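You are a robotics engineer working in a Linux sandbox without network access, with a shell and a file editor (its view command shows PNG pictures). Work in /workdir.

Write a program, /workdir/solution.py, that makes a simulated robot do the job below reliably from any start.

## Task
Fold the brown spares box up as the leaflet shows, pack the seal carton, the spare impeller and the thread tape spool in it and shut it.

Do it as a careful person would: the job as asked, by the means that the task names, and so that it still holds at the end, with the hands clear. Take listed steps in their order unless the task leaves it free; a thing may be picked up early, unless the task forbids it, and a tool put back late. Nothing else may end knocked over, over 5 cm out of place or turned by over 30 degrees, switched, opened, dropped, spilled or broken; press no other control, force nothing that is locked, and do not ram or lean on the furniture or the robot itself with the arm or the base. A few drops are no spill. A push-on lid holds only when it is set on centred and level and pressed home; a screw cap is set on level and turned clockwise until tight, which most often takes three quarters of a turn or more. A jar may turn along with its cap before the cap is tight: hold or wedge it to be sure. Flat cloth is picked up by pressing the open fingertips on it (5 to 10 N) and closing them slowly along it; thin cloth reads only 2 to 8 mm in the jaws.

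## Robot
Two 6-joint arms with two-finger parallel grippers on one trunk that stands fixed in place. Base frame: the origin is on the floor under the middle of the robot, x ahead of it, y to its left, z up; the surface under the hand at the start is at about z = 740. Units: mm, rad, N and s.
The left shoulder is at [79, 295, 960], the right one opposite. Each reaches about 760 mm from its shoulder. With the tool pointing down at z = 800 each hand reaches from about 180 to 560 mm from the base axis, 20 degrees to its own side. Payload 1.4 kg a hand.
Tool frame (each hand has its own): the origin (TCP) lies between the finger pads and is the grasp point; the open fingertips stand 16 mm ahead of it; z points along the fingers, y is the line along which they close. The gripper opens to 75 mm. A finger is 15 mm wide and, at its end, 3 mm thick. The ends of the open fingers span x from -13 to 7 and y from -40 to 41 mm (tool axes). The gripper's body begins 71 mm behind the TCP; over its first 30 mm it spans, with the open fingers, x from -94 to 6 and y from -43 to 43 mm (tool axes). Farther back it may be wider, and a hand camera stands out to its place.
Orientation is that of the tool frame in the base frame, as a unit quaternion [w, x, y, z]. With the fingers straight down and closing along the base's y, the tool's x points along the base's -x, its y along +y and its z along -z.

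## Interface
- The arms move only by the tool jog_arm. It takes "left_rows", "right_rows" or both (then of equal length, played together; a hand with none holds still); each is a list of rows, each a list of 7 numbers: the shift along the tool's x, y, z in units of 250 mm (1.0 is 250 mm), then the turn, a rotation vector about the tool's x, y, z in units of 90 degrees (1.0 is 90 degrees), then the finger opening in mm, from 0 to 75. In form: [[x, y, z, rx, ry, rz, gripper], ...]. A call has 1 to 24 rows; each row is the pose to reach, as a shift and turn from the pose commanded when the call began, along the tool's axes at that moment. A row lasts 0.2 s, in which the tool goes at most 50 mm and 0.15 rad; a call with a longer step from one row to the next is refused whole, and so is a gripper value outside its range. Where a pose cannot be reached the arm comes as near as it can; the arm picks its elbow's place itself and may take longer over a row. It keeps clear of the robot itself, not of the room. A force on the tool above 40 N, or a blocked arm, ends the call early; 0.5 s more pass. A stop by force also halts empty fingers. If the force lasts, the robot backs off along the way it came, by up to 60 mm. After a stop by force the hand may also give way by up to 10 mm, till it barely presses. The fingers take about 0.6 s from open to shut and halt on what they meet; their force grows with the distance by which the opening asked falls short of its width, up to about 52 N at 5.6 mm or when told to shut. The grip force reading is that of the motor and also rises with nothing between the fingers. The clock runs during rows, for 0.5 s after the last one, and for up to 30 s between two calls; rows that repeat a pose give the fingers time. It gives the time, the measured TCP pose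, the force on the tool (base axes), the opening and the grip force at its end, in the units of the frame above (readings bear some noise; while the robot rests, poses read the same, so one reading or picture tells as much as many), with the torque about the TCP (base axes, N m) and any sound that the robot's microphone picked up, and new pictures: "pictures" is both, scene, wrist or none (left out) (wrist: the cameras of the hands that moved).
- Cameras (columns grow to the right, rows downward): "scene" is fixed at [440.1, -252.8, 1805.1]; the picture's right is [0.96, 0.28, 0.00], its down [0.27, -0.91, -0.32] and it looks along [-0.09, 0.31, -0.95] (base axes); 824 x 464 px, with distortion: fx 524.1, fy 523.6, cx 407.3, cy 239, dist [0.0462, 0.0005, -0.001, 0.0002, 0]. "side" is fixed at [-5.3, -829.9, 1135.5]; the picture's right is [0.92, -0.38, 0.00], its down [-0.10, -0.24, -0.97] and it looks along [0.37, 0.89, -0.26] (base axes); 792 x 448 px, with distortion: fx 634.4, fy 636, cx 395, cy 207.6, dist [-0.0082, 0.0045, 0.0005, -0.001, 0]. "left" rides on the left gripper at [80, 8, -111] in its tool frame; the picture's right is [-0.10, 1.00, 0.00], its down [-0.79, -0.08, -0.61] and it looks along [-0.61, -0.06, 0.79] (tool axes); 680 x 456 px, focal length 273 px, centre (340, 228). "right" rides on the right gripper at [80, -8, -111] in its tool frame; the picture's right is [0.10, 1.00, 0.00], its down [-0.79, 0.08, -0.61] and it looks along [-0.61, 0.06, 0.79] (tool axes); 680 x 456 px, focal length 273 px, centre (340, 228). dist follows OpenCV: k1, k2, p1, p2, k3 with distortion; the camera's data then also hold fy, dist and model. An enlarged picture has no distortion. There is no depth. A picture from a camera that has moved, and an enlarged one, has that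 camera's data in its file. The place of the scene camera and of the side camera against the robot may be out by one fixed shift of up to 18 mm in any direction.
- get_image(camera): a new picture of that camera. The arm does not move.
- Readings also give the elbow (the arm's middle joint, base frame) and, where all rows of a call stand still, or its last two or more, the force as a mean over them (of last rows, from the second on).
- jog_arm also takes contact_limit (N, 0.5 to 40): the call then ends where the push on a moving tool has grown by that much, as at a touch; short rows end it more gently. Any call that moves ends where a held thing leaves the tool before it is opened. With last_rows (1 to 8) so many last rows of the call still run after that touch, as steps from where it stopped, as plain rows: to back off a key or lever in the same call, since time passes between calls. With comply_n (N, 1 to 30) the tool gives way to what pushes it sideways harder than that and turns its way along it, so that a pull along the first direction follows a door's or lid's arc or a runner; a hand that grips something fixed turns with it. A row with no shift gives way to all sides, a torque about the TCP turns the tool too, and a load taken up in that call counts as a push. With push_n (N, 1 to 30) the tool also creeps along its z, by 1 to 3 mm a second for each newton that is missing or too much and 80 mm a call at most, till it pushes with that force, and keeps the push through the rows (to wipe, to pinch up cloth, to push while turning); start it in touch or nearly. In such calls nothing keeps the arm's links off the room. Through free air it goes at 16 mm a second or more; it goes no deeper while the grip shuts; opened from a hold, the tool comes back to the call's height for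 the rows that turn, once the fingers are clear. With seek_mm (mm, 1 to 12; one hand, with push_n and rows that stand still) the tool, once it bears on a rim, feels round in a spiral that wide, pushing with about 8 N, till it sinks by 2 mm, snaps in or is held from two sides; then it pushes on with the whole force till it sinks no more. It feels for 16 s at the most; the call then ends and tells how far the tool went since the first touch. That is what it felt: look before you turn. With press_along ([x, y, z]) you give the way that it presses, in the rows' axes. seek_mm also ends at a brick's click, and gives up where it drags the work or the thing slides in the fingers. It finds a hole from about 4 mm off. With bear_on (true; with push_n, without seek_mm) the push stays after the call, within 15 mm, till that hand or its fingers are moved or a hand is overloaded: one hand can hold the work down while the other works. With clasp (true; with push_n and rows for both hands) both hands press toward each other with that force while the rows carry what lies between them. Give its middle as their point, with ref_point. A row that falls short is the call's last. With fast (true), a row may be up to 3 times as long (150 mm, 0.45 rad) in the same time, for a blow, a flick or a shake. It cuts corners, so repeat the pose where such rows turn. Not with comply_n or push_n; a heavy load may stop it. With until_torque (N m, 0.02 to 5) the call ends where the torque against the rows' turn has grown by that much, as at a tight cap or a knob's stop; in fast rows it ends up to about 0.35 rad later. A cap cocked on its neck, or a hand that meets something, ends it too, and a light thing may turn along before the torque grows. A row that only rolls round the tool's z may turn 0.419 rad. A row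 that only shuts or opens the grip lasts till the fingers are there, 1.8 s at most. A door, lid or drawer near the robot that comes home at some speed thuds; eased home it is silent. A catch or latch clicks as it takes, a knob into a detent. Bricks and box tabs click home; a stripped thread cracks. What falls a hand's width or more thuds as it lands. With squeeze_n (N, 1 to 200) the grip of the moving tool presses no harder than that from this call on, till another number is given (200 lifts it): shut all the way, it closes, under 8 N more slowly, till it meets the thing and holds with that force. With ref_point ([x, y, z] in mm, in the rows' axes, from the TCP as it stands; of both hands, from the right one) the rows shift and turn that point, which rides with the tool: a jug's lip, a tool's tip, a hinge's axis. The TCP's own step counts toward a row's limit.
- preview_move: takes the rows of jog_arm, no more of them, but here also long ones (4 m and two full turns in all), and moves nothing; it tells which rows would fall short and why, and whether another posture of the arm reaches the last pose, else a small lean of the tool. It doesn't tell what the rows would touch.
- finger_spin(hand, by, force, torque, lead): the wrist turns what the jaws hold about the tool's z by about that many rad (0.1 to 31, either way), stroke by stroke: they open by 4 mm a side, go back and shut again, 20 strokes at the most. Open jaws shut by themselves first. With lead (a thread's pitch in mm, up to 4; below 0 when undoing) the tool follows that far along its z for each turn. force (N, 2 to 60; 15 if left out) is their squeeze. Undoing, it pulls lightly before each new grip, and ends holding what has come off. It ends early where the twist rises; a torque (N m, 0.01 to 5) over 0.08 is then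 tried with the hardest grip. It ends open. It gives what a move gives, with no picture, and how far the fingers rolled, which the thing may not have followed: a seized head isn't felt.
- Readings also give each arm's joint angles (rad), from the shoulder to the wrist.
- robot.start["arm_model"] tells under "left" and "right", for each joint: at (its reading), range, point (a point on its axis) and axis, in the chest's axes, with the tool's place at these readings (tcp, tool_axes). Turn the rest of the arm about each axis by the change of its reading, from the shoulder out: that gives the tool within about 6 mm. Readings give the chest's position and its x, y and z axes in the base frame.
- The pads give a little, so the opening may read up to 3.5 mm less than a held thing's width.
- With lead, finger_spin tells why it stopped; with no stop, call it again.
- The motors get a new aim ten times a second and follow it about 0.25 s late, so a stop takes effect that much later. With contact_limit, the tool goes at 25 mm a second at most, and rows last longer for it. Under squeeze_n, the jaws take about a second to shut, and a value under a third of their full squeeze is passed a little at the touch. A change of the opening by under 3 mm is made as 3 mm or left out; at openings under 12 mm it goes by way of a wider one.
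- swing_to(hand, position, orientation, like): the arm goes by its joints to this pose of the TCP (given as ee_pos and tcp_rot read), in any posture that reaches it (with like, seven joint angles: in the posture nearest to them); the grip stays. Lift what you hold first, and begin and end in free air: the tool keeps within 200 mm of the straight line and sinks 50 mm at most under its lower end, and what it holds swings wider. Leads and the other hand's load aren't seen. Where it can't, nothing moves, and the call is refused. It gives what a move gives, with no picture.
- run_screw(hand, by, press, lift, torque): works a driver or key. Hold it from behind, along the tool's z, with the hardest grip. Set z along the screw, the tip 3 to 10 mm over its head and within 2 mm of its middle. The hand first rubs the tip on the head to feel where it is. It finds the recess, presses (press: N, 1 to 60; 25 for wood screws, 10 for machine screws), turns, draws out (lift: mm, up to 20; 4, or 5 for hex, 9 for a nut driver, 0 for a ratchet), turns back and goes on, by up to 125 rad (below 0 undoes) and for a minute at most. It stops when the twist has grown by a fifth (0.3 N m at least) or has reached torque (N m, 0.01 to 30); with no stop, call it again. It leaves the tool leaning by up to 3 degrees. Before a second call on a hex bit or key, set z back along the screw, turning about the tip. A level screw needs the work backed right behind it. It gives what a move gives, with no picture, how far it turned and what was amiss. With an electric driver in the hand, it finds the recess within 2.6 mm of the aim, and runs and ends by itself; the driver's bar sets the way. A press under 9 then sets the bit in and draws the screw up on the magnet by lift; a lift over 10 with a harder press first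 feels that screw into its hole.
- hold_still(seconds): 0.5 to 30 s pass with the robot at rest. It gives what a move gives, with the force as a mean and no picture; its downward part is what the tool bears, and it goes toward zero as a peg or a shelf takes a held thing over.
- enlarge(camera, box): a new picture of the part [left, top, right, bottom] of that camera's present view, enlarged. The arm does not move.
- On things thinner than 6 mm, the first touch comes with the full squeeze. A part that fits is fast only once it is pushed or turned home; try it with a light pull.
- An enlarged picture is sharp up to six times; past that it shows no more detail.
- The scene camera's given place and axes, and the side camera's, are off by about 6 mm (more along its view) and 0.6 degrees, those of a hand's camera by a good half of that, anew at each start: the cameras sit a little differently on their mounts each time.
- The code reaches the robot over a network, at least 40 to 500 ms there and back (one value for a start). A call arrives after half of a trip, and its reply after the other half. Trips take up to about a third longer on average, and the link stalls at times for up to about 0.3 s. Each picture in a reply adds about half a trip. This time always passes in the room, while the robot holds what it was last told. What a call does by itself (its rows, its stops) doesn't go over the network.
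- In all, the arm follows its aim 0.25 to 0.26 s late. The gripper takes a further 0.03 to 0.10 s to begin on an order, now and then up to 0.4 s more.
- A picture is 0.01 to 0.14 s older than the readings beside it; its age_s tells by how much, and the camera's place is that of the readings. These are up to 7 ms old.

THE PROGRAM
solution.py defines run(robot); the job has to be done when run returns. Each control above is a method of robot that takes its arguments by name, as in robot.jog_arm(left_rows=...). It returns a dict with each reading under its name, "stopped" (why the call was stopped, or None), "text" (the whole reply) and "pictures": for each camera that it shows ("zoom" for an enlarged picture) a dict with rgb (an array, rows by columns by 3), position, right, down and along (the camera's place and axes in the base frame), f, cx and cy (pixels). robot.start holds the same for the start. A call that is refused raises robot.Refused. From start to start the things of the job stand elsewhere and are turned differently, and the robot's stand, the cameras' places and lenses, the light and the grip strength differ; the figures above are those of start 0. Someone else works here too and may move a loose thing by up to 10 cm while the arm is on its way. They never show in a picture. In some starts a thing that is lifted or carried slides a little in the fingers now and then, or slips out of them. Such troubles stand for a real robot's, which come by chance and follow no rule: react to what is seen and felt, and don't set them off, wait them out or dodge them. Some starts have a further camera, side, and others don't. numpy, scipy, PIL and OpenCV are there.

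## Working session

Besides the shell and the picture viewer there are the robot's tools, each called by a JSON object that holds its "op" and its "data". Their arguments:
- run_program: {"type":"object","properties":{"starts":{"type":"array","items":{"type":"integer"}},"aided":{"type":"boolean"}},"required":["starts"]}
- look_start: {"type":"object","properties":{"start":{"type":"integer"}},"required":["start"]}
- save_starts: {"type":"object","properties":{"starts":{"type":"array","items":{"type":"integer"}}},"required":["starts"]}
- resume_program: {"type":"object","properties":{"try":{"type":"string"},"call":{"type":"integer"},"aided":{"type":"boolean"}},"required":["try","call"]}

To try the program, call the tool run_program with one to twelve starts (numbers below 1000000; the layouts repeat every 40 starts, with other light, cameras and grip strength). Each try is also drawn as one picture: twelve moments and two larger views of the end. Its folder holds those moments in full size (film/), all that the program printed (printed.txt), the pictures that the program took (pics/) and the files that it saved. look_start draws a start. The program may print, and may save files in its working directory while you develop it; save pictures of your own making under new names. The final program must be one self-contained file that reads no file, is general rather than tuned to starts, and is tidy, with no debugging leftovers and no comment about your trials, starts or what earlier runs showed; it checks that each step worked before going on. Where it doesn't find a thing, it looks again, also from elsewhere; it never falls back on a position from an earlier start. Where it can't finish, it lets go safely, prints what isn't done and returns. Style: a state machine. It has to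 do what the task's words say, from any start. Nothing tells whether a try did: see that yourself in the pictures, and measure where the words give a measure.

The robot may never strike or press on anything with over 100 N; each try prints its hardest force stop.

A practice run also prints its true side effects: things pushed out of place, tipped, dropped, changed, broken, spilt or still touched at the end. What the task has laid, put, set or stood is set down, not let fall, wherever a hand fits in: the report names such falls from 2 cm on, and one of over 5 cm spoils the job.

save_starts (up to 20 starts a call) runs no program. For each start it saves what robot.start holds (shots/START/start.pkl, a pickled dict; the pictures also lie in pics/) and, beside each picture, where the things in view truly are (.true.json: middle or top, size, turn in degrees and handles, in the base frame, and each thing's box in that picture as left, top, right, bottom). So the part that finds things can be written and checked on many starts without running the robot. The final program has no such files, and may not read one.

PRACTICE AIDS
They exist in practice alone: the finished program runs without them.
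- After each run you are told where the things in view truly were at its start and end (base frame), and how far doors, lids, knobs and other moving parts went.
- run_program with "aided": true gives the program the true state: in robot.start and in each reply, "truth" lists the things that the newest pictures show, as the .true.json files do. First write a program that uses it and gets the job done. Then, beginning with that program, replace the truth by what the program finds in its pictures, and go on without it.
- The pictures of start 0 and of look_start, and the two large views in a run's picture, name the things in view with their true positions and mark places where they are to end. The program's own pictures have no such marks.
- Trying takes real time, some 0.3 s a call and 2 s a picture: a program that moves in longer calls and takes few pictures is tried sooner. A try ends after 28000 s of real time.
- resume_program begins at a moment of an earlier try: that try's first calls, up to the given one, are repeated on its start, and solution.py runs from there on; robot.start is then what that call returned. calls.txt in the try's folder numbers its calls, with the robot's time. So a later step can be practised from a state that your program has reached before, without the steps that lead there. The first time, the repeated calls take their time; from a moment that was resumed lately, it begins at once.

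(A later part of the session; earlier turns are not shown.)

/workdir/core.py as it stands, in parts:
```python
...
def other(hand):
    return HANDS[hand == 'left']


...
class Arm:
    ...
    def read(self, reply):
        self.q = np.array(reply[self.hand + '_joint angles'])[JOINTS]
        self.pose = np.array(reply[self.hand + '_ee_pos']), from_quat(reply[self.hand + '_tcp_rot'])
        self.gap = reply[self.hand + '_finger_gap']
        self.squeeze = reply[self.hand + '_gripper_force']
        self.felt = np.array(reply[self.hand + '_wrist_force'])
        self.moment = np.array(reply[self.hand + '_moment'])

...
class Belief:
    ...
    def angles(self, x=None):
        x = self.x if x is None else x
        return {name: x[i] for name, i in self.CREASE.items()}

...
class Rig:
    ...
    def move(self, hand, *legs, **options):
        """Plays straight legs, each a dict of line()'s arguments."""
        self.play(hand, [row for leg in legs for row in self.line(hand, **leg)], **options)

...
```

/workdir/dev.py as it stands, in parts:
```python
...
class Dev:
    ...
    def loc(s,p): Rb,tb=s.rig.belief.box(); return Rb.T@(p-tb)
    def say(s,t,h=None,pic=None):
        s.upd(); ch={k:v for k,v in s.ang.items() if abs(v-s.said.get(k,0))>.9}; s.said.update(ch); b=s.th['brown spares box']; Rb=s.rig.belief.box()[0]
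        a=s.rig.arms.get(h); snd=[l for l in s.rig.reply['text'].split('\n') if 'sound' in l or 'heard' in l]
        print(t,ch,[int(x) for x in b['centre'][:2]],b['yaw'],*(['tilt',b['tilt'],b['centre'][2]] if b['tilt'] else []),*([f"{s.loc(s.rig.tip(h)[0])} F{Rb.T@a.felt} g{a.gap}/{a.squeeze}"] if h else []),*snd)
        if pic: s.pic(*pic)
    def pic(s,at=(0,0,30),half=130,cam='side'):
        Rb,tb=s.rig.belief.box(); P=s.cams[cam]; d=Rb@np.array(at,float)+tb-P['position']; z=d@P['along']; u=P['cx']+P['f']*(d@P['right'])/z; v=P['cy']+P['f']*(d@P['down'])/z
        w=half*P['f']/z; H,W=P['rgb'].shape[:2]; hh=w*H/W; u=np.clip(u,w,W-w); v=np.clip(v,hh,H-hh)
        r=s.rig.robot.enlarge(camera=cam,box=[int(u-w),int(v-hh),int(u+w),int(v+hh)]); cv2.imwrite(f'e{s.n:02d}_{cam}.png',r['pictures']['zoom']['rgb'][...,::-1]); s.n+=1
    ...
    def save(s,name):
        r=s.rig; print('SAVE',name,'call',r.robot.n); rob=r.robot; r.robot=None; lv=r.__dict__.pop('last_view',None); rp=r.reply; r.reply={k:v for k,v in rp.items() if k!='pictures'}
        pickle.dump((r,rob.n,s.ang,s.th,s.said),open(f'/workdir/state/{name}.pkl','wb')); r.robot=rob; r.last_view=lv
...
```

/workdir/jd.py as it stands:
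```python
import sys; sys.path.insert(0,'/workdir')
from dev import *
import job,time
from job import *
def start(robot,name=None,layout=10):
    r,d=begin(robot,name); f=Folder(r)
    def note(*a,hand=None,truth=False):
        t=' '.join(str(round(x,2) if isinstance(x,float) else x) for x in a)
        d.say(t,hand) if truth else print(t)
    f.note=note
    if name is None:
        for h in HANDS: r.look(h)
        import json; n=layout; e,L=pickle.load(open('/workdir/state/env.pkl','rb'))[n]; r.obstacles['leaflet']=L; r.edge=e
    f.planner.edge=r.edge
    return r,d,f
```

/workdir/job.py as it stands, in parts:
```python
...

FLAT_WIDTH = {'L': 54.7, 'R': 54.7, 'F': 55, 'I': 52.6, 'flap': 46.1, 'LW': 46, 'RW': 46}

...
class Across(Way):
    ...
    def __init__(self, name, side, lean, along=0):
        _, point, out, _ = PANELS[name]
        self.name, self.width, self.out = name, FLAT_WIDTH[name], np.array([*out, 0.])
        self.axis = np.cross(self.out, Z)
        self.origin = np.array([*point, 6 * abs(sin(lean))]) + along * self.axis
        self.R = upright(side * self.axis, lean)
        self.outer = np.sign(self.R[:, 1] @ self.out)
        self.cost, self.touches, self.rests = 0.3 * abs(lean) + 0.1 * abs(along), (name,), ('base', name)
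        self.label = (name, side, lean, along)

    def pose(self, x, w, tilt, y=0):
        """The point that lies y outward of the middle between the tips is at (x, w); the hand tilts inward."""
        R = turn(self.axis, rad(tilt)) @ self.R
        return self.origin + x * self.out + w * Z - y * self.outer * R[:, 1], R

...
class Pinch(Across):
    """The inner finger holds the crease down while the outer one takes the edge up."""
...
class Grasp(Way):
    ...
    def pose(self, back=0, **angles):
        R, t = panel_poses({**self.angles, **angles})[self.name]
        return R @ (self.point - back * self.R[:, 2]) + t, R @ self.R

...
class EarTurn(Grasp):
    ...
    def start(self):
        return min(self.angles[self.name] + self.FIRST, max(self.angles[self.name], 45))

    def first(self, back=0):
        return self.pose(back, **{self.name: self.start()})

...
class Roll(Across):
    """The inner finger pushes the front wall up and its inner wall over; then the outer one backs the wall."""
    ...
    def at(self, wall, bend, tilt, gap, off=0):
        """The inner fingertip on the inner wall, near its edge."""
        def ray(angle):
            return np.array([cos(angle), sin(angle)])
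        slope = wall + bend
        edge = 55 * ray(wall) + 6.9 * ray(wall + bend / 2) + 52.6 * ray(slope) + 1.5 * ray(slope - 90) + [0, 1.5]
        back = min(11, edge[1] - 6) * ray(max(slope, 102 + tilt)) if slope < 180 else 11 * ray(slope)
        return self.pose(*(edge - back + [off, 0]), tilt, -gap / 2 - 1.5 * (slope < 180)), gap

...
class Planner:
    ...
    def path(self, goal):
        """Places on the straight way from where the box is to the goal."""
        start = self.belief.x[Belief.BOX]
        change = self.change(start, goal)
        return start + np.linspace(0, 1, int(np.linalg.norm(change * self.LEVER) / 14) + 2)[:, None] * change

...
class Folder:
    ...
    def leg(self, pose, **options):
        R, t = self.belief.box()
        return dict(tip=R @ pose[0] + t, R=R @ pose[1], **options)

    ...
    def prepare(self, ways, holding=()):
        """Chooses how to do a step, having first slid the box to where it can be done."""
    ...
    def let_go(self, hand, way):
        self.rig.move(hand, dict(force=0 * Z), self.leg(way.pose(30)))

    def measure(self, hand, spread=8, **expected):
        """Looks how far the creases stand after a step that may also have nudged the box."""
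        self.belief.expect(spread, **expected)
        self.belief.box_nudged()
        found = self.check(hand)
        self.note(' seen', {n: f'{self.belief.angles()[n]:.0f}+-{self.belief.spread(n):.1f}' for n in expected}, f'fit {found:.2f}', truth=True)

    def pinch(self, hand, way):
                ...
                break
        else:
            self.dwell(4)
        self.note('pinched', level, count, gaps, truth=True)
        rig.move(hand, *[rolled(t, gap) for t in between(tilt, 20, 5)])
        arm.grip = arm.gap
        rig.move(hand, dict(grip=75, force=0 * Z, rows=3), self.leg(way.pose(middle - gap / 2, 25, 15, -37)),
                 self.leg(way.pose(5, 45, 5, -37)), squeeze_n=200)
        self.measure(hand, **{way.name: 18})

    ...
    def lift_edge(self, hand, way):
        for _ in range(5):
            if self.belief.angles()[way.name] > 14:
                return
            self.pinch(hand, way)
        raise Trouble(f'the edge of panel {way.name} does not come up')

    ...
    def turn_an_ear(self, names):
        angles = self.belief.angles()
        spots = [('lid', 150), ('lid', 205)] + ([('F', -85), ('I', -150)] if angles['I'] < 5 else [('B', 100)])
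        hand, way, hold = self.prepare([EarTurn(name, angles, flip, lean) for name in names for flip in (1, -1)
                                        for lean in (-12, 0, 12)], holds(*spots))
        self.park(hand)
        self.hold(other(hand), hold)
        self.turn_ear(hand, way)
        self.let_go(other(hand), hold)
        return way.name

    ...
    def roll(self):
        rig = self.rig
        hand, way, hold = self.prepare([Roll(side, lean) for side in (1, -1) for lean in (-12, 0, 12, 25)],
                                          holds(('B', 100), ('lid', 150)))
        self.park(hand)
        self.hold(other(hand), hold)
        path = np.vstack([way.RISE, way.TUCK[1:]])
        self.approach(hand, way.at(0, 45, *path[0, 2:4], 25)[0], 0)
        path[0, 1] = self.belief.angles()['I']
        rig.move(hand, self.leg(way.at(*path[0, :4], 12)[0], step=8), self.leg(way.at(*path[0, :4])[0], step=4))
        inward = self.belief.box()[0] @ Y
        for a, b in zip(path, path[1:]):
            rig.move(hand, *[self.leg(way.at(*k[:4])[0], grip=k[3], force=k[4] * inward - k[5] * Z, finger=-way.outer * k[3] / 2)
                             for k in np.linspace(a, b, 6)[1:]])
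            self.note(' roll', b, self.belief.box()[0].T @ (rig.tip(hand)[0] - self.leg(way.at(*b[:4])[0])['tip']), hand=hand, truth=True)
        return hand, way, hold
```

{"op": "resume_program", "data": {"try": "048_start10", "call": 207, "aided": true}}

```text
start 10: the program ran to its end; ended at 729 s after 107 calls; force stops 0; side effects: none; picture: runs/049_start10/film.png
truly, at the start (base frame, mm): brown spares box middle [392.0, -16.0, 741.0], turned 45.0 degrees; seal carton middle [253.0, -260.0, 752.0], turned 23.0 degrees; brown spares box inside top [391.0, -15.0, 743.0], turned 45.0 degrees; spare impeller middle [469.0, -253.0, 751.0], turned -74.0 degrees; thread tape spool middle [620.0, -203.0, 749.0], turned -129.0 degrees; brown spares box left back ear middle [246.0, -31.0, 741.0], turned to 0.0 degrees (shut 90.0, open 0.0); brown spares box back wall middle [326.0, 50.0, 741.0], turned to -0.0 degrees (shut 90.0, open 0.0); brown spares box left front ear middle [377.0, -162.0, 741.0], turned to -0.0 degrees (shut 90.0, open 0.0); brown spares box left lid wing middle [188.0, 43.0, 741.0], turned to 0.0 degrees (shut 90.0, open 0.0); brown spares box lid middle [263.0, 113.0, 741.0], turned to -0.0 degrees (shut 90.0, open 0.0); brown spares box left side middle [311.0, -97.0, 741.0], turned to -0.0 degrees (shut 90.0, open 0.0); brown spares box lid flap middle [203.0, 173.0, 741.0], turned to 0.0 degrees (shut 90.0, open 0.0); brown spares box right back ear middle [407.0, 130.0, 741.0], turned to 0.0 degrees (shut 90.0, open 0.0); brown spares box right lid wing middle [333.0, 188.0, 741.0], turned to 0.0 degrees (shut 90.0, open 0.0); brown spares box front wall middle [459.0, -83.0, 741.0], turned to -0.0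 degrees (shut 90.0, open 0.0); brown spares box wall top middle [481.0, -105.0, 741.0], turned to -0.0 degrees (shut 90.0, open 0.0)
truly, at the end (base frame, mm): brown spares box middle [371.0, 52.0, 742.0], turned 5.0 degrees; seal carton middle [253.0, -260.0, 752.0], turned 23.0 degrees; brown spares box inside top [371.0, 54.0, 743.0], turned 5.0 degrees; spare impeller middle [469.0, -253.0, 751.0], turned -74.0 degrees; thread tape spool middle [620.0, -203.0, 749.0], turned -129.0 degrees; brown spares box inner wall middle [379.0, -24.0, 803.0], turned to 73.9 degrees (shut 90.0, open 0.0); brown spares box wall top middle [381.0, -48.0, 788.0], turned to 29.0 degrees (shut 90.0, open 0.0); brown spares box lid middle [354.0, 235.0, 741.0], turned to 0.0 degrees (shut 90.0, open 0.0); brown spares box front wall middle [379.0, -31.0, 763.0], turned to 51.9 degrees (shut 90.0, open 0.0); brown spares box back wall middle [362.0, 146.0, 742.0], turned to -0.1 degrees (shut 90.0, open 0.0); brown spares box left front ear middle [319.0, -17.0, 770.0], turned to 88.1 degrees (shut 90.0, open 0.0); brown spares box right front ear middle [435.0, -6.0, 770.0], turned to 88.0 degrees (shut 90.0, open 0.0); brown spares box right back ear middle [423.0, 122.0, 770.0], turned to 87.2 degrees (shut 90.0, open 0.0); brown spares box left back ear middle [307.0, 111.0, 770.0], turned to 87.2 degrees (shut 90.0, open 0.0); brown spares box right lid wing middle [456.0, 247.0, 742.0], turned to 0.3 degrees (shut 90.0, open 0.0); brown spares box left side middle [284.0, 44.0, 769.0], turned to 87.5 degrees (shut 90.0, open 0.0)
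truly, parts that move: brown spares box left back ear turns from 90 (shut) to 0 (open) degrees: 0 at the start, -9.8 to 147.8 on the way, 87.2 at the end; brown spares box back wall turns from 90 (shut) to 0 (open) degrees: -0 at the start, -1.8 to 6.7 on the way, -0.1 at the end; brown spares box left front ear turns from 90 (shut) to 0 (open) degrees: -0 at the start, -9.7 to 147.9 on the way, 88.1 at the end; brown spares box left lid wing turns from 90 (shut) to 0 (open) degrees: 0 at the start, 0 to 0.1 on the way, 0.1 at the end; brown spares box lid turns from 90 (shut) to 0 (open) degrees: -0 at the start, -0 to 2.1 on the way, 0 at the end; brown spares box left side turns from 90 (shut) to 0 (open) degrees: -0 at the start, -0 to 87.7 on the way, 87.5 at the end; brown spares box lid flap turns from 90 (shut) to 0 (open) degrees: 0 at the start, 0 to 0.1 on the way, 0.1 at the end; brown spares box right back ear turns from 90 (shut) to 0 (open) degrees: 0 at the start, -12.8 to 147.6 on the way, 87.2 at the end
 12) ('lid', 205, 150, 0)
 turned {'LF': 147.9, 'L': 87.3} [388, 60] 5.0 tilt 1 743.0 [-72.8 -33.7  36.8] F[ 1.3  1.2 -0.7] g2.0/52.2
 seen {'LF': '88+-3.0', 'L': '87+-1.1'} fit 1.00 {'LF': 88.3} [388, 60] 5.0
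slide left ('L', 1, 0) [360.  60.] 4.63
 seen {} fit 0.88 {'L': 85.5} [371, 55] 5.0
plan right ('RF', -1, -12) ('lid', 150, 210, 0)
 turned {'B': -1.6, 'lid': 1.1, 'RF': 147.4} [371, 55] 5.0 [ 65.3 -28.9  37.6] F[-0.9 -0.9 -0.2] g2.0/52.3
 seen {'RF': '88+-3.0', 'R': '87+-0.8'} fit 0.89 {'B': -0.7, 'RF': 87.9} [371, 55] 5.0
SAVE ears call 262
plan right ('F', 1, 12, 0) ('lid', 150, 180, 0)
 roll [ 15.   38.  -28.    0.    1.5  -1. ] [-1.1 -1.8 -0.4] {'B': 2.2, 'F': 6.7, 'T': 7.0, 'I': 37.2} [371, 56] 5.0 tilt 3 745.0 [  -1.1 -158.3   50.2] F[-0.3 -1.2 -0.9] g0.0/40.2
 roll [ 35.   45.  -25.    0.    2.   -0.5] [-1.7 -4.5 -2.6] {'B': 4.8, 'F': 14.0, 'T': 12.9, 'I': 53.3} [371, 56] 5.0 tilt 5 748.0 [  -1.7 -129.8   77.6] F[-0.2 -3.4  0. ] g0.0/40.4
 roll [ 60.   45.  -20.   30.    2.    0.5] [-2.7 -2.7  0.8] {'B': 6.7, 'F': 37.3, 'I': 65.9} [371, 56] 5.0 tilt 7 750.0 [  -2.7 -103.8   92.9] F[-3.6 -3.4  0.1] g30.0/0.0
 roll [ 85.  48. -15.  60.   2.   2.] [-3.8 -0.7 -3.2] {'B': 1.2, 'lid': 0.0, 'F': 81.0, 'T': 8.2, 'I': 52.6} [371, 56] 5.0 tilt 1 743.0 [ -3.8 -72.9  84.2] F[-3.  -3.7  0.5] g60.2/0.2
 roll [ 90.  70. -10.  62.   1.   4.] [-4.  -1.3 -3.6] {'B': -0.0, 'LF': 90.2, 'F': 90.4, 'T': 11.0, 'RF': 90.0, 'I': 64.4} [371, 55] 5.0 [ -4.  -57.2  69.8] F[-2.1 -1.9  2.3] g60.2/0.0
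 roll [90. 95. -4. 56.  0.  5.] [-4.  -6.8 -5.6] {'T': 12.3, 'I': 93.7} [371, 55] 5.0 [ -4.  -54.6  52.7] F[ 0.1 -2.   3.9] g57.2/0.2
 roll [ 90. 115.   0.  49.   0.   6.] [-4.8 -6.4 -9. ] {'T': 10.2, 'I': 119.8} [371, 55] 5.0 [ -4.8 -53.3  36.2] F[-0.6 -1.6  2. ] g48.8/0.6
 roll [ 90. 135.   0.  40.   0.   6.] [ -4.6   0.4 -10.5] {'I': 129.0} [371, 55] 5.0 [ -4.6 -49.2  21.6] F[-0.2  2.1  2.1] g39.2/0.9
 roll [ 90. 155.   0.  28.   0.   5.] [ -4.    1.1 -11.4] {'B': -1.2, 'L': 86.8, 'T': 26.7, 'I': 127.4} [371, 55] 5.0 [ -4.  -53.7  10.8] F[1.4 3.3 0.4] g28.4/9.9
 roll [ 90. 172.   0.  16.   0.   4.] [ -3.7   0.1 -11.5] {'T': 50.5, 'I': 120.7} [371, 56] 5.0 [ -3.7 -60.3   5.7] F[1.  4.5 1.1] g16.4/0.9
SAVE roll1 call 305
shut {'L': 87.7, 'T': 57.9} [371, 55] 5.0 [ -4.1 -63.2   5.2] F[0.5 2.1 0.7] g8.6/28.7
['time: 724.7']
off {'B': -0.1, 'LF': 88.1, 'F': 51.9, 'T': 29.0, 'RF': 88.0, 'I': 74.0} [371, 52] 5.0 [ -3.1 -67.1  81.3] F[ 0.4 -0.4 -1. ] g29.6/0.0
SAVE roll2 call 314
```

```bash
cd /workdir && ls runs/049_start10/*.png && python mont.py 049_start10 2 'e0*.png'; cat mont.py
```

```text
runs/049_start10/e00_side.png
runs/049_start10/e01_side.png
runs/049_start10/e02_side.png
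runs/049_start10/e03_side.png
runs/049_start10/film.png
import sys,glob,cv2,numpy as np
d=sorted(glob.glob('runs/*'))[-1] if sys.argv[1]=='-' else glob.glob('runs/'+sys.argv[1]+'*')[0]
cols=int(sys.argv[2]); W=1560//cols; ims=[]
for pat in sys.argv[3:]:
    for f in sorted(glob.glob(d+'/'+pat+'.png')):
        i=cv2.imread(f); i=cv2.resize(i,(W,int(W*.57)),interpolation=cv2.INTER_AREA)
        i=np.clip(i*(110/max(60,i.mean()))**.7,0,255).astype('u1')
        cv2.putText(i,f.split('/')[-1][:-4],(3,14),0,.5,(0,255,255)); ims.append(i)
while len(ims)%cols: ims.append(0*ims[0])
cv2.imwrite('m.png',np.vstack([np.hstack(ims[i:i+cols]) for i in range(0,len(ims),cols)]))Traceback (most recent call last):
  File "/workdir/mont.py", line 10, in <module>
    cv2.imwrite('m.png',np.vstack([np.hstack(ims[i:i+cols]) for i in range(0,len(ims),cols)]))
                        ~~~~~~~~~^^^^^^^^^^^^^^^^^^^^^^^^^^^^^^^^^^^^^^^^^^^^^^^^^^^^^^^^^^^^
    return _nx.concatenate(arrs, 0, dtype=dtype, casting=casting)
           ~~~~~~~~~~~~~~~^^^^^^^^^^^^^^^^^^^^^^^^^^^^^^^^^^^^^^^
ValueError: need at least one array to concatenate
```

View /workdir/m.png

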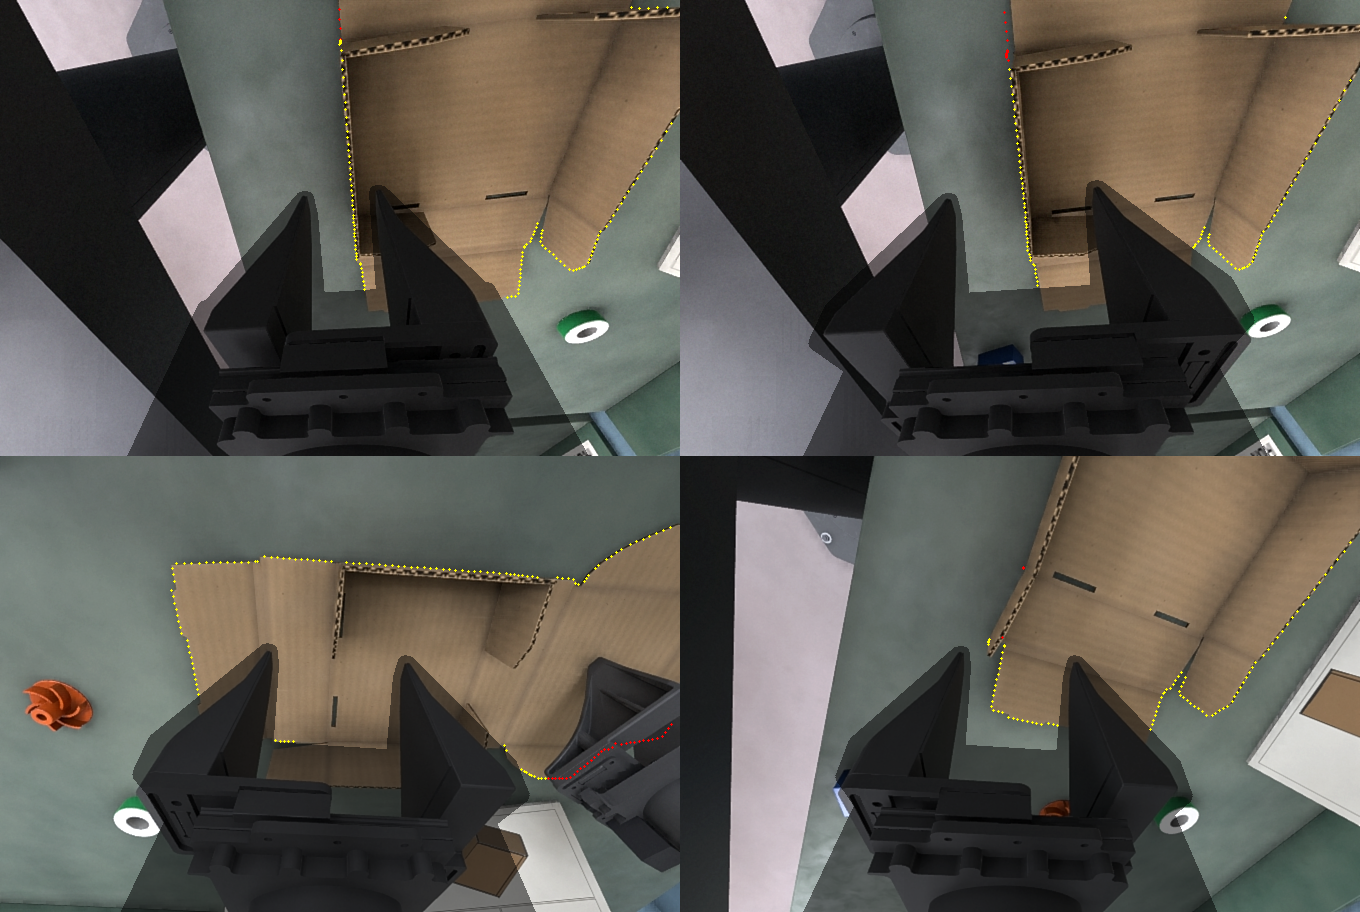

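```bash
cd /workdir && python mont.py 049 2 'e0*'
```

```text
(no output)
```

View /workdir/m.png

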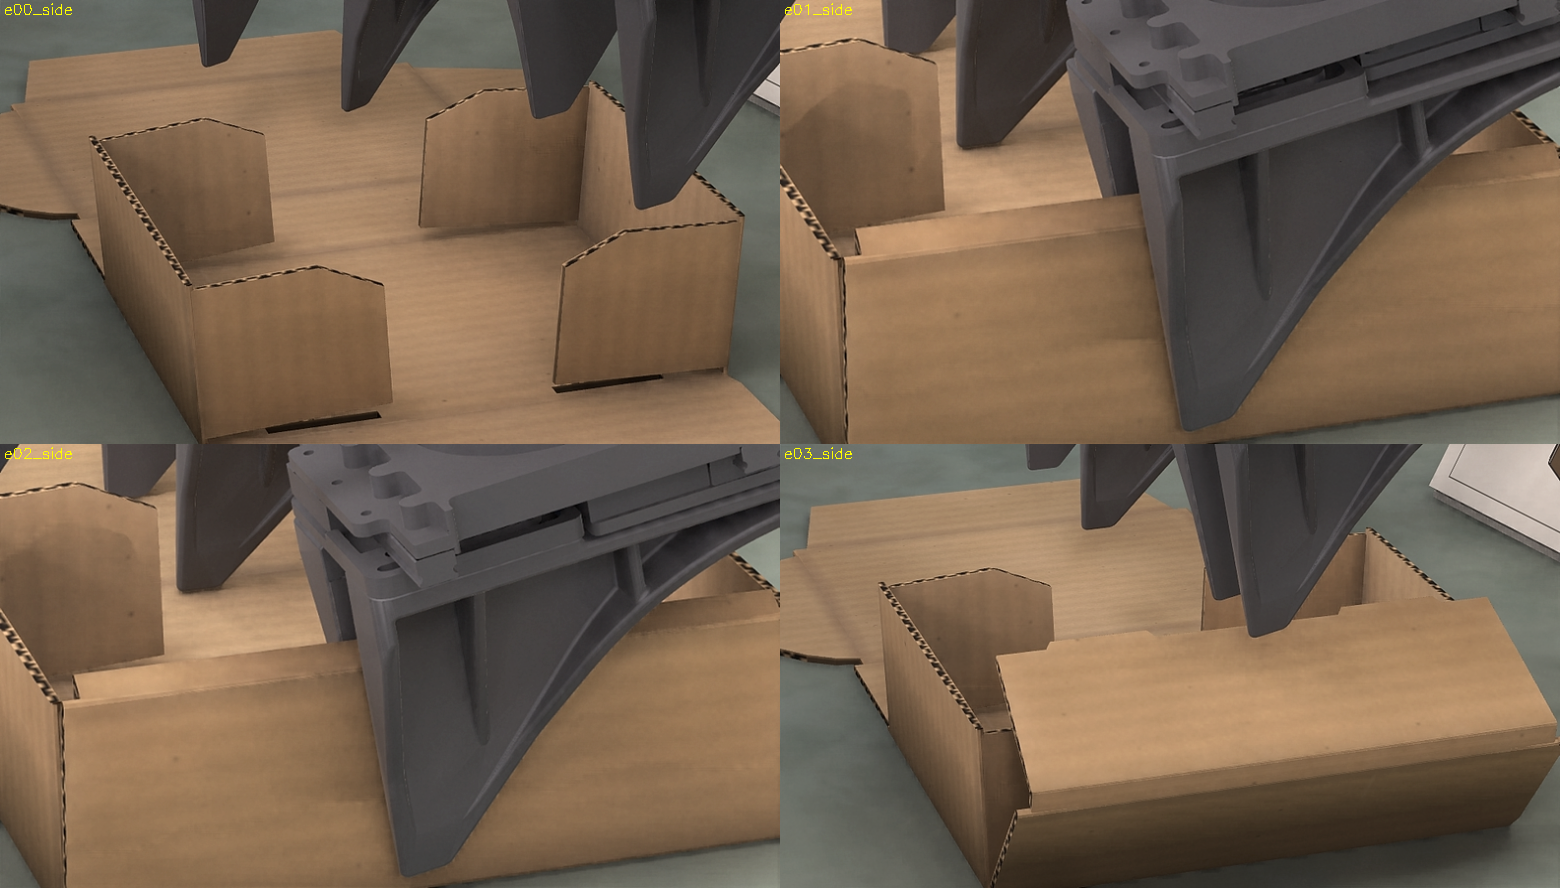

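```bash
cd /workdir
python - <<'E'
s=open('job.py').read()
s=s.replace("'I': 52.6, 'flap'","'T': 59.5, 'flap'")
s=s.replace("self.cost, self.touches, self.rests = 0.3 * abs(lean) + 0.1 * abs(along), (name,), ('base', name)","self.touches = ('T', 'I') if name == 'T' else (name,)\n        self.cost, self.rests = 0.3 * abs(lean) + 0.1 * abs(along), ('base', *self.touches)")
s=s.replace("        self.measure(hand, **{way.name: 18})","        self.measure(hand, **dict(zip(way.touches, (18, 3))))")
s=s.replace("            if self.belief.angles()[way.name] > 14:","            if sum(self.belief.angles()[name] for name in way.touches) > 14:")
s=s.replace("if angles['I'] < 5 else","if angles['T'] + angles['I'] < 5 else")
s=s.replace("6.9 * ray(wall + bend / 2)","6.9 * ray(wall + min(bend, 90))")
s=s.replace("path[0, 1] = self.belief.angles()['I']","path[0, 1] = self.belief.angles()['T'] + self.belief.angles()['I']")
open('job.py','w').write(s)
E
cat > solution.py <<'E'
import sys; sys.path.insert(0,'/workdir')
from jd import *
def run(robot):
    r,d,f=start(robot,'backears'); B=r.belief
    h,w,_=f.prepare([Pinch('T',s,l) for s in(1,-1) for l in (-12,0,12,25)]); f.lift_edge(h,w); d.save('pinchI')
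    left=['LF','RF']
    while left: left.remove(f.turn_an_ear(left))
    d.pic(); d.save('ears')
    H,way,hold=f.roll(); d.pic((0,-50,40),90); d.save('roll1')
    r.move(H,dict(grip=0,rows=5),squeeze_n=20); d.say('shut',H); d.pic((0,-50,40),90); print([l for l in r.reply['text'].split('\n') if not l.startswith(('left','right','chest'))])
    r.move(H,dict(grip=30,force=0*Z,rows=4),f.leg(way.pose(-3.5,85,0)),squeeze_n=200); d.say('off',H); f.let_go(other(H),hold); d.pic(); d.save('roll2')
E
python dry.py 10 v 2>&1 | tail -1 | cut -c1-400
```

```text
calls 70 ["plan left ('T', 1, 25, 0) None", "plan right ('LF', 1, 12) ('lid', 205, 150, 0)", "slide left ('L', 1, 0) [380.  40.] 5.16", "plan right ('RF', -1, -12) ('lid', 150, 210, 0)", "plan right ('F', 1, 25, 0) ('lid', 150, 180, 0)", "['time: 0.0']", '']
```

{"op": "resume_program", "data": {"try": "048_start10", "call": 166, "aided": true}}

```text
start 10: the program ran to its end; ended at 770 s after 188 calls; force stops 0; side effects: sp box front is still touched; sp box inner is still touched; picture: runs/050_start10/film.png
truly, at the start (base frame, mm): brown spares box middle [392.0, -16.0, 741.0], turned 45.0 degrees; seal carton middle [253.0, -260.0, 752.0], turned 23.0 degrees; brown spares box inside top [391.0, -15.0, 743.0], turned 45.0 degrees; spare impeller middle [469.0, -253.0, 751.0], turned -74.0 degrees; thread tape spool middle [620.0, -203.0, 749.0], turned -129.0 degrees; brown spares box left back ear middle [246.0, -31.0, 741.0], turned to 0.0 degrees (shut 90.0, open 0.0); brown spares box back wall middle [326.0, 50.0, 741.0], turned to -0.0 degrees (shut 90.0, open 0.0); brown spares box left front ear middle [377.0, -162.0, 741.0], turned to -0.0 degrees (shut 90.0, open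 0.0); brown spares box left lid wing middle [188.0, 43.0, 741.0], turned to 0.0 degrees (shut 90.0, open 0.0); brown spares box lid middle [263.0, 113.0, 741.0], turned to -0.0 degrees (shut 90.0, open 0.0); brown spares box left side middle [311.0, -97.0, 741.0], turned to -0.0 degrees (shut 90.0, open 0.0); brown spares box lid flap middle [203.0, 173.0, 741.0], turned to 0.0 degrees (shut 90.0, open 0.0); brown spares box right back ear middle [407.0, 130.0, 741.0], turned to 0.0 degrees (shut 90.0, open 0.0); brown spares box right lid wing middle [333.0, 188.0, 741.0], turned to 0.0 degrees (shut 90.0, open 0.0); brown spares box front wall middle [459.0, -83.0, 741.0], turned to -0.0 degrees (shut 90.0, open 0.0); brown spares box wall top middle [481.0, -105.0, 741.0], turned to -0.0 degrees (shut 90.0, open 0.0)
truly, at the end (base frame, mm): brown spares box middle [390.0, 30.0, 762.0], turned 7.0 degrees; seal carton middle [253.0, -260.0, 752.0], turned 23.0 degrees; brown spares box inside top [390.0, 32.0, 763.0], turned 7.0 degrees; spare impeller middle [469.0, -253.0, 751.0], turned -74.0 degrees; thread tape spool middle [620.0, -203.0, 749.0], turned -129.0 degrees; brown spares box wall top middle [398.0, -34.0, 833.0], turned to 30.5 degrees (shut 90.0, open 0.0); brown spares box inner wall middle [395.0, -9.0, 823.0], turned to 90.1 degrees (shut 90.0, open 0.0); brown spares box front wall middle [398.0, -35.0, 803.0], turned to 77.6 degrees (shut 90.0, open 0.0); brown spares box left front ear middle [340.0, -34.0, 802.0], turned to 88.5 degrees (shut 90.0, open 0.0); brown spares box lid middle [368.0, 210.0, 743.0], turned to 5.0 degrees (shut 90.0, open 0.0); brown spares box right front ear middle [455.0, -20.0, 802.0], turned to 88.6 degrees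 (shut 90.0, open 0.0); brown spares box back wall middle [379.0, 122.0, 747.0], turned to 5.2 degrees (shut 90.0, open 0.0); brown spares box right back ear middle [439.0, 106.0, 777.0], turned to 87.0 degrees (shut 90.0, open 0.0); brown spares box left side middle [303.0, 25.0, 789.0], turned to 88.3 degrees (shut 90.0, open 0.0); brown spares box left back ear middle [324.0, 91.0, 778.0], turned to 87.0 degrees (shut 90.0, open 0.0); brown spares box right lid wing middle [469.0, 226.0, 743.0], turned to 0.3 degrees (shut 90.0, open 0.0)
truly, parts that move: brown spares box left back ear turns from 90 (shut) to 0 (open) degrees: 0 at the start, -9.8 to 147.8 on the way, 87 at the end; brown spares box back wall turns from 90 (shut) to 0 (open) degrees: -0 at the start, -1.8 to 5.3 on the way, 5.2 at the end; brown spares box left front ear turns from 90 (shut) to 0 (open) degrees: -0 at the start, -9.7 to 147.8 on the way, 88.5 at the end; brown spares box left lid wing turns from 90 (shut) to 0 (open) degrees: 0 at the start, 0 to 0.2 on the way, 0.2 at the end; brown spares box lid turns from 90 (shut) to 0 (open) degrees: -0 at the start, -0 to 6.2 on the way, 5 at the end; brown spares box left side turns from 90 (shut) to 0 (open) degrees: -0 at the start, -0 to 88.6 on the way, 88.3 at the end; brown spares box lid flap turns from 90 (shut) to 0 (open) degrees: 0 at the start, 0 to 0.1 on the way, 0.1 at the end; brown spares box right back ear turns from 90 (shut) to 0 (open) degrees: 0 at the start, -12.8 to 147.6 on the way, 87 at the end
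 247
plan right ('LF', 1, 12) ('lid', 205, 150, 0)
 turned {'LF': 147.8, 'L': 87.5} [390, 54] 5.0 [-72.5 -34.3  36.6] F[ 1.1  0.7 -1.2] g2.0/51.7
 seen {'LF': '88+-3.0', 'L': '87+-1.0'} fit 1.00 {'LF': 88.2} [390, 54] 5.0
slide left ('L', 1, 0) [380.  40.] 4.67
 seen {} fit 0.73 {} [387, 38] 6.0
plan right ('RF', -1, -12) ('lid', 150, 210, 0)
 turned {'B': -1.8, 'lid': 1.3, 'RF': 147.5} [387, 38] 6.0 [ 66.7 -30.7  36.5] F[-2.3 -2.1 -1.4] g2.0/52.1
 seen {'RF': '88+-3.0', 'R': '87+-0.8'} fit 0.88 {'B': -0.6, 'RF': 87.9} [387, 38] 6.0
SAVE ears call 300
plan right ('F', 1, 25, 0) ('lid', 150, 180, 0)
 roll [ 15.   38.  -28.    0.    1.5  -1. ] [-2.4 -5.2 -1.7] {'B': 1.9, 'lid': 0.0, 'F': 9.5, 'T': 9.8, 'I': 31.0} [387, 38] 6.0 tilt 2 744.0 [  -2.4 -160.1   51.9] F[-2.4 -3.   0.2] g0.0/30.7
 roll [ 35.   45.  -25.    0.    2.   -0.5] [-1.7 -4.4 -1. ] {'B': 3.7, 'F': 23.9, 'T': 14.3, 'I': 42.6} [387, 38] 6.0 tilt 4 746.0 [  -1.7 -127.2   81.4] F[-0.9 -2.9 -0.4] g0.0/29.9
 roll [ 60.   45.  -20.   30.    2.    0.5] [-1.5  2.7  0.5] {'B': 0.9, 'F': 65.6, 'T': 9.3, 'I': 33.6} [387, 38] 6.0 tilt 1 743.0 [ -1.5 -95.7  93.8] F[-1.1 -2.7  0.8] g30.4/0.2
 roll [ 85.  48. -15.  60.   2.   2.] [-2.4 -0.2 -1.7] {'LF': 90.1, 'F': 90.5, 'RF': 90.1} [387, 38] 6.0 [ -2.4 -69.9  85.5] F[-1.2 -3.   2.1] g60.0/0.0
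 roll [ 90.  70. -10.  62.   1.   4.] [-2.3 -4.8 -4. ] {'T': 20.4, 'I': 60.4} [387, 38] 6.0 [ -2.3 -58.3  67.4] F[-0.3 -2.1  3.2] g62.8/0.0
 roll [90. 95. -4. 56.  0.  5.] [ -3.5 -10.2  -6.3] {'L': 86.6, 'I': 94.8} [387, 38] 6.0 [ -3.5 -56.1  48.6] F[-0.3 -1.5  3.9] g56.8/0.1
 roll [ 90. 115.   0.  49.   0.   6.] [-7.1 -4.9 -9.3] {'F': 89.0, 'T': 17.0, 'I': 114.9} [387, 38] 6.0 [ -7.1 -50.6  33.5] F[-0.6  0.3  3.3] g49.6/0.0
 roll [ 90. 135.   0.  40.   0.   6.] [-8.5 -0.7 -9.5] {'T': 15.2, 'I': 123.9} [387, 38] 6.0 [ -8.5 -49.8  21.2] F[0.3 2.1 1.6] g40.0/0.7
 roll [ 90. 155.   0.  28.   0.   5.] [ -8.   -0.7 -10.4] {'B': -0.1, 'L': 88.1, 'F': 90.2, 'T': 26.2, 'I': 128.8} [387, 38] 6.0 [ -8.  -55.4  11.5] F[0.3 2.8 2. ] g28.8/4.1
 roll [ 90. 172.   0.  16.   0.   4.] [ -8.5  -2.8 -12.8] {'T': 50.0, 'I': 121.6} [387, 35] 6.0 [ -8.5 -63.1   5.2] F[0.9 0.6 1.1] g16.0/1.6
SAVE roll1 call 345
shut {'T': 58.0} [387, 36] 6.0 [ -9.3 -64.9   4.7] F[1.  1.6 2.8] g8.8/19.3
['time: 765.4']
off {'B': 5.3, 'LF': 88.5, 'lid': 6.2, 'RB': 87.0, 'F': 77.7, 'T': 30.5, 'RF': 88.6, 'I': 90.3} [390, 29] 7.0 tilt 12 762.0 [ -3.6 -62.   84.6] F[-0.5 -0.2 -1.2] g29.8/0.9
SAVE roll2 call 354
```

```bash
cd /workdir && head -12 runs/050_start10/printed.txt | cut -c1-200; cat shots/10/pics/000_scene.true.json | python -c "
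import json,sys
d=json.load(sys.stdin)
for t in d['things']:
    if 'wall' in t['name'] or t['name']=='brown spares box' or 'inside' in t['name']: print(t)
"; python mont.py 050 2 'e0*'
```

```text
plan left ('T', 1, 25, 0) None
pinched -3.5 2 [58.8, 54.8, 52.8] {'T': 12.1, 'I': 24.9} [389, 48] 6.0
 seen {'T': '10+-5.0', 'I': '-3+-5.4'} fit 0.99 {'T': 0.1, 'I': 7.6} [389, 50] 6.0
pinched -2.5 4 [64.6, 54.4, 52.4] {'T': 11.2, 'I': 33.9} [389, 49] 6.0
 seen {'T': '12+-5.0', 'I': '1+-5.4'} fit 0.99 {'T': 0.3, 'I': 12.2} [390, 50] 6.0
pinched -3.0 3 [59.0, 53.4] {'T': 7.4, 'I': 30.2} [390, 47] 6.0
 seen {'T': '12+-4.9', 'I': '1+-5.4'} fit 0.98 {'T': 0.1, 'I': 11.9} [390, 50] 6.0
pinched -2.5 3 [66.4, 55.6, 51.2] {'T': 10.0, 'I': 37.8} [390, 52] 5.0
 seen {'T': '14+-5.0', 'I': '1+-5.4'} fit 0.99 {'T': 0.0, 'I': 14.6} [390, 54] 5.0
SAVE pinchI call 247
plan right ('LF', 1, 12) ('lid', 205, 150, 0)
 turned {'LF': 147.8, 'L': 87.5} [390, 54] 5.0 [-72.5 -34.3  36.6] F[ 1.1  0.7 -1.2] g2.0/51.7
{'name': 'brown spares box', 'centre': [392.0, -16.0, 741.0], 'size': [173.0, 133.0, 3.0], 'yaw': 45.0, 'tilt': 0, 'foot_top_z': [740.0, 743.0], 'box': [387, 151, 444, 239]}
{'name': 'brown spares box inside', 'top': [391.0, -15.0, 743.0], 'size': [146.0, 96.0], 'yaw': 45.0}
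{'name': 'brown spares box back wall', 'centre': [326.0, 50.0, 741.0], 'moves': 'turns', 'axis': [0.71, 0.71, 0.0], 'pivot': [345.0, 31.0, 741.0], 'now': -0.0, 'shut_open': [90.0, 0.0], 'box': [363, 223, 396, 251]}
{'name': 'brown spares box front wall', 'centre': [459.0, -83.0, 741.0], 'moves': 'turns', 'axis': [-0.71, -0.71, 0.0], 'pivot': [439.0, -63.0, 741.0], 'now': -0.0, 'shut_open': [90.0, 0.0], 'box': [409, 139, 464, 212]}
{'name': 'brown spares box wall top', 'centre': [481.0, -105.0, 741.0], 'moves': 'turns', 'axis': [-0.71, -0.71, 0.0], 'pivot': [478.0, -102.0, 741.0], 'now': -0.0, 'shut_open': [90.0, 0.0], 'box': [429, 140, 466, 199]}
```

View /workdir/m.png

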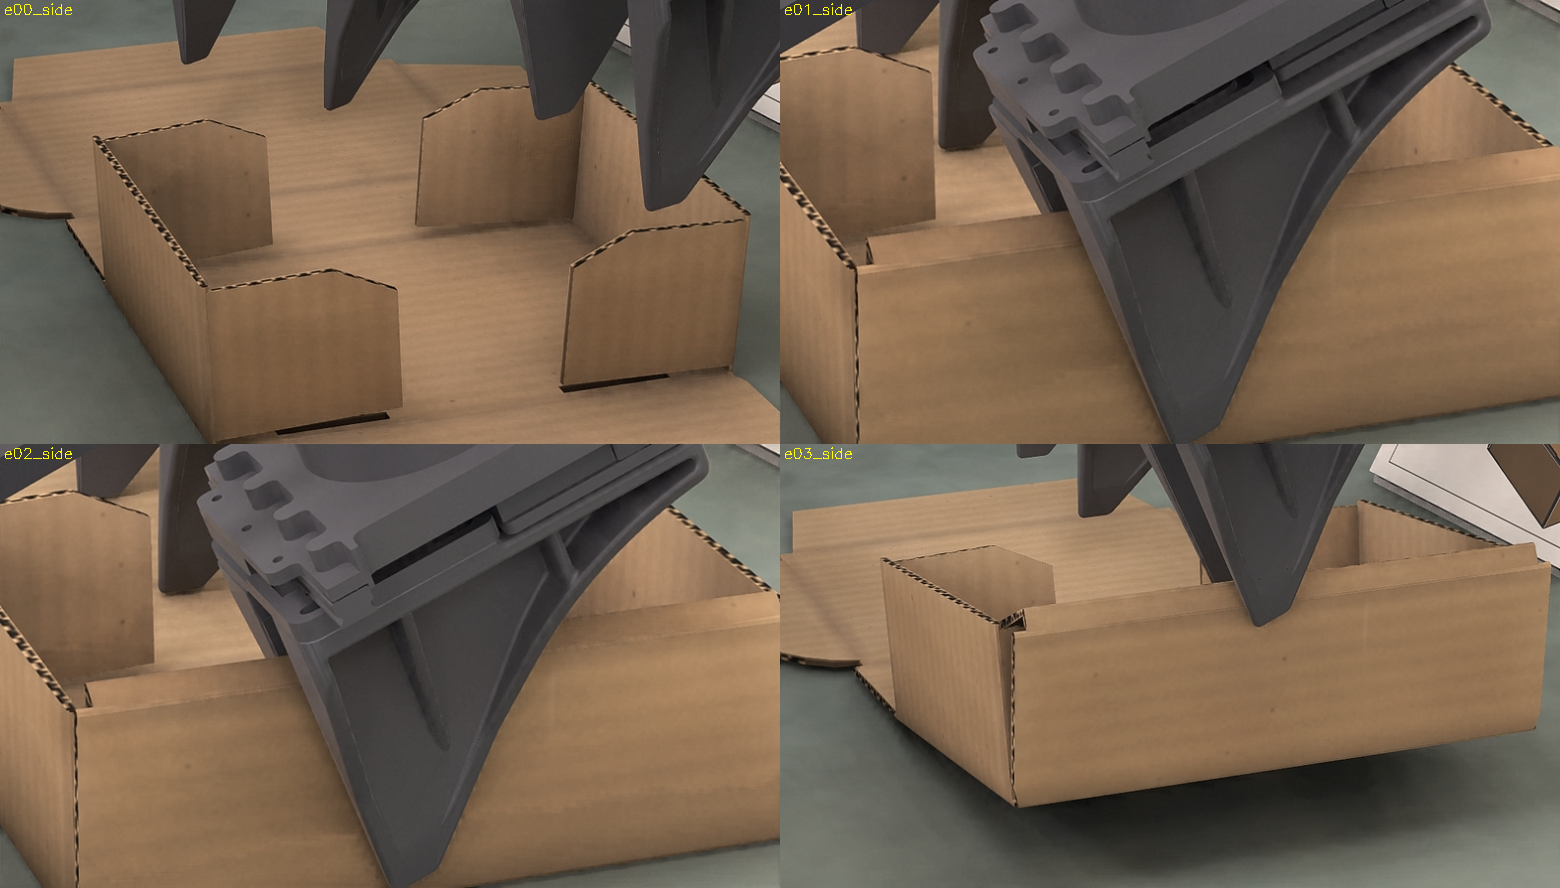

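```bash
cd /workdir
cat > solution.py <<'E'
import sys; sys.path.insert(0,'/workdir')
from jd import *
def run(robot):
    r,d,f=start(robot,'roll1'); B=r.belief; H='right'
    def pose(lean,u,w): return Roll(1,lean,u).pose(-3.5,w,0)
    print(Roll(1,0).axis,Roll(1,0).R[:,0],d.loc(r.tip(H)[0]))
    r.move(H,f.leg(pose(25,0,7),grip=13,force=0*Z))
    for lean,u,w in((10,20,12),(-5,40,18),(-15,55,24),(-25,60,28)):
        r.move(H,f.leg(pose(lean,u,w),step=8)); d.say(f'lean {lean}',H)
    d.pic((0,-50,40),110)
    for w,F in((24,0),(20,0),(16,0),(12,3),(11,8),(11,14),(11,20),(11,26)):
        r.move(H,f.leg(pose(-25,60,w),force=-F*Z),dict(rows=2)); d.say(f'w {w} F {F}',H); print([l for l in r.reply['text'].split('\n') if not l.startswith(('left','right','chest','time'))])
    d.pic((0,-50,40),110)
    r.move(H,f.leg(pose(-25,60,28),force=0*Z),dict(grip=60,rows=4)); d.say('open',H); d.pic((0,-50,40),110)
E
python dry.py 10 v 2>&1 | tail -3 | cut -c1-400
```

```text
calls 16 ['[-1.  0.  0.] [-1.  0.  0.] [ -8.5 -63.1   5.2]', '[]', '[]', '[]', '[]', '[]', '[]', '[]', '[]', '']
```

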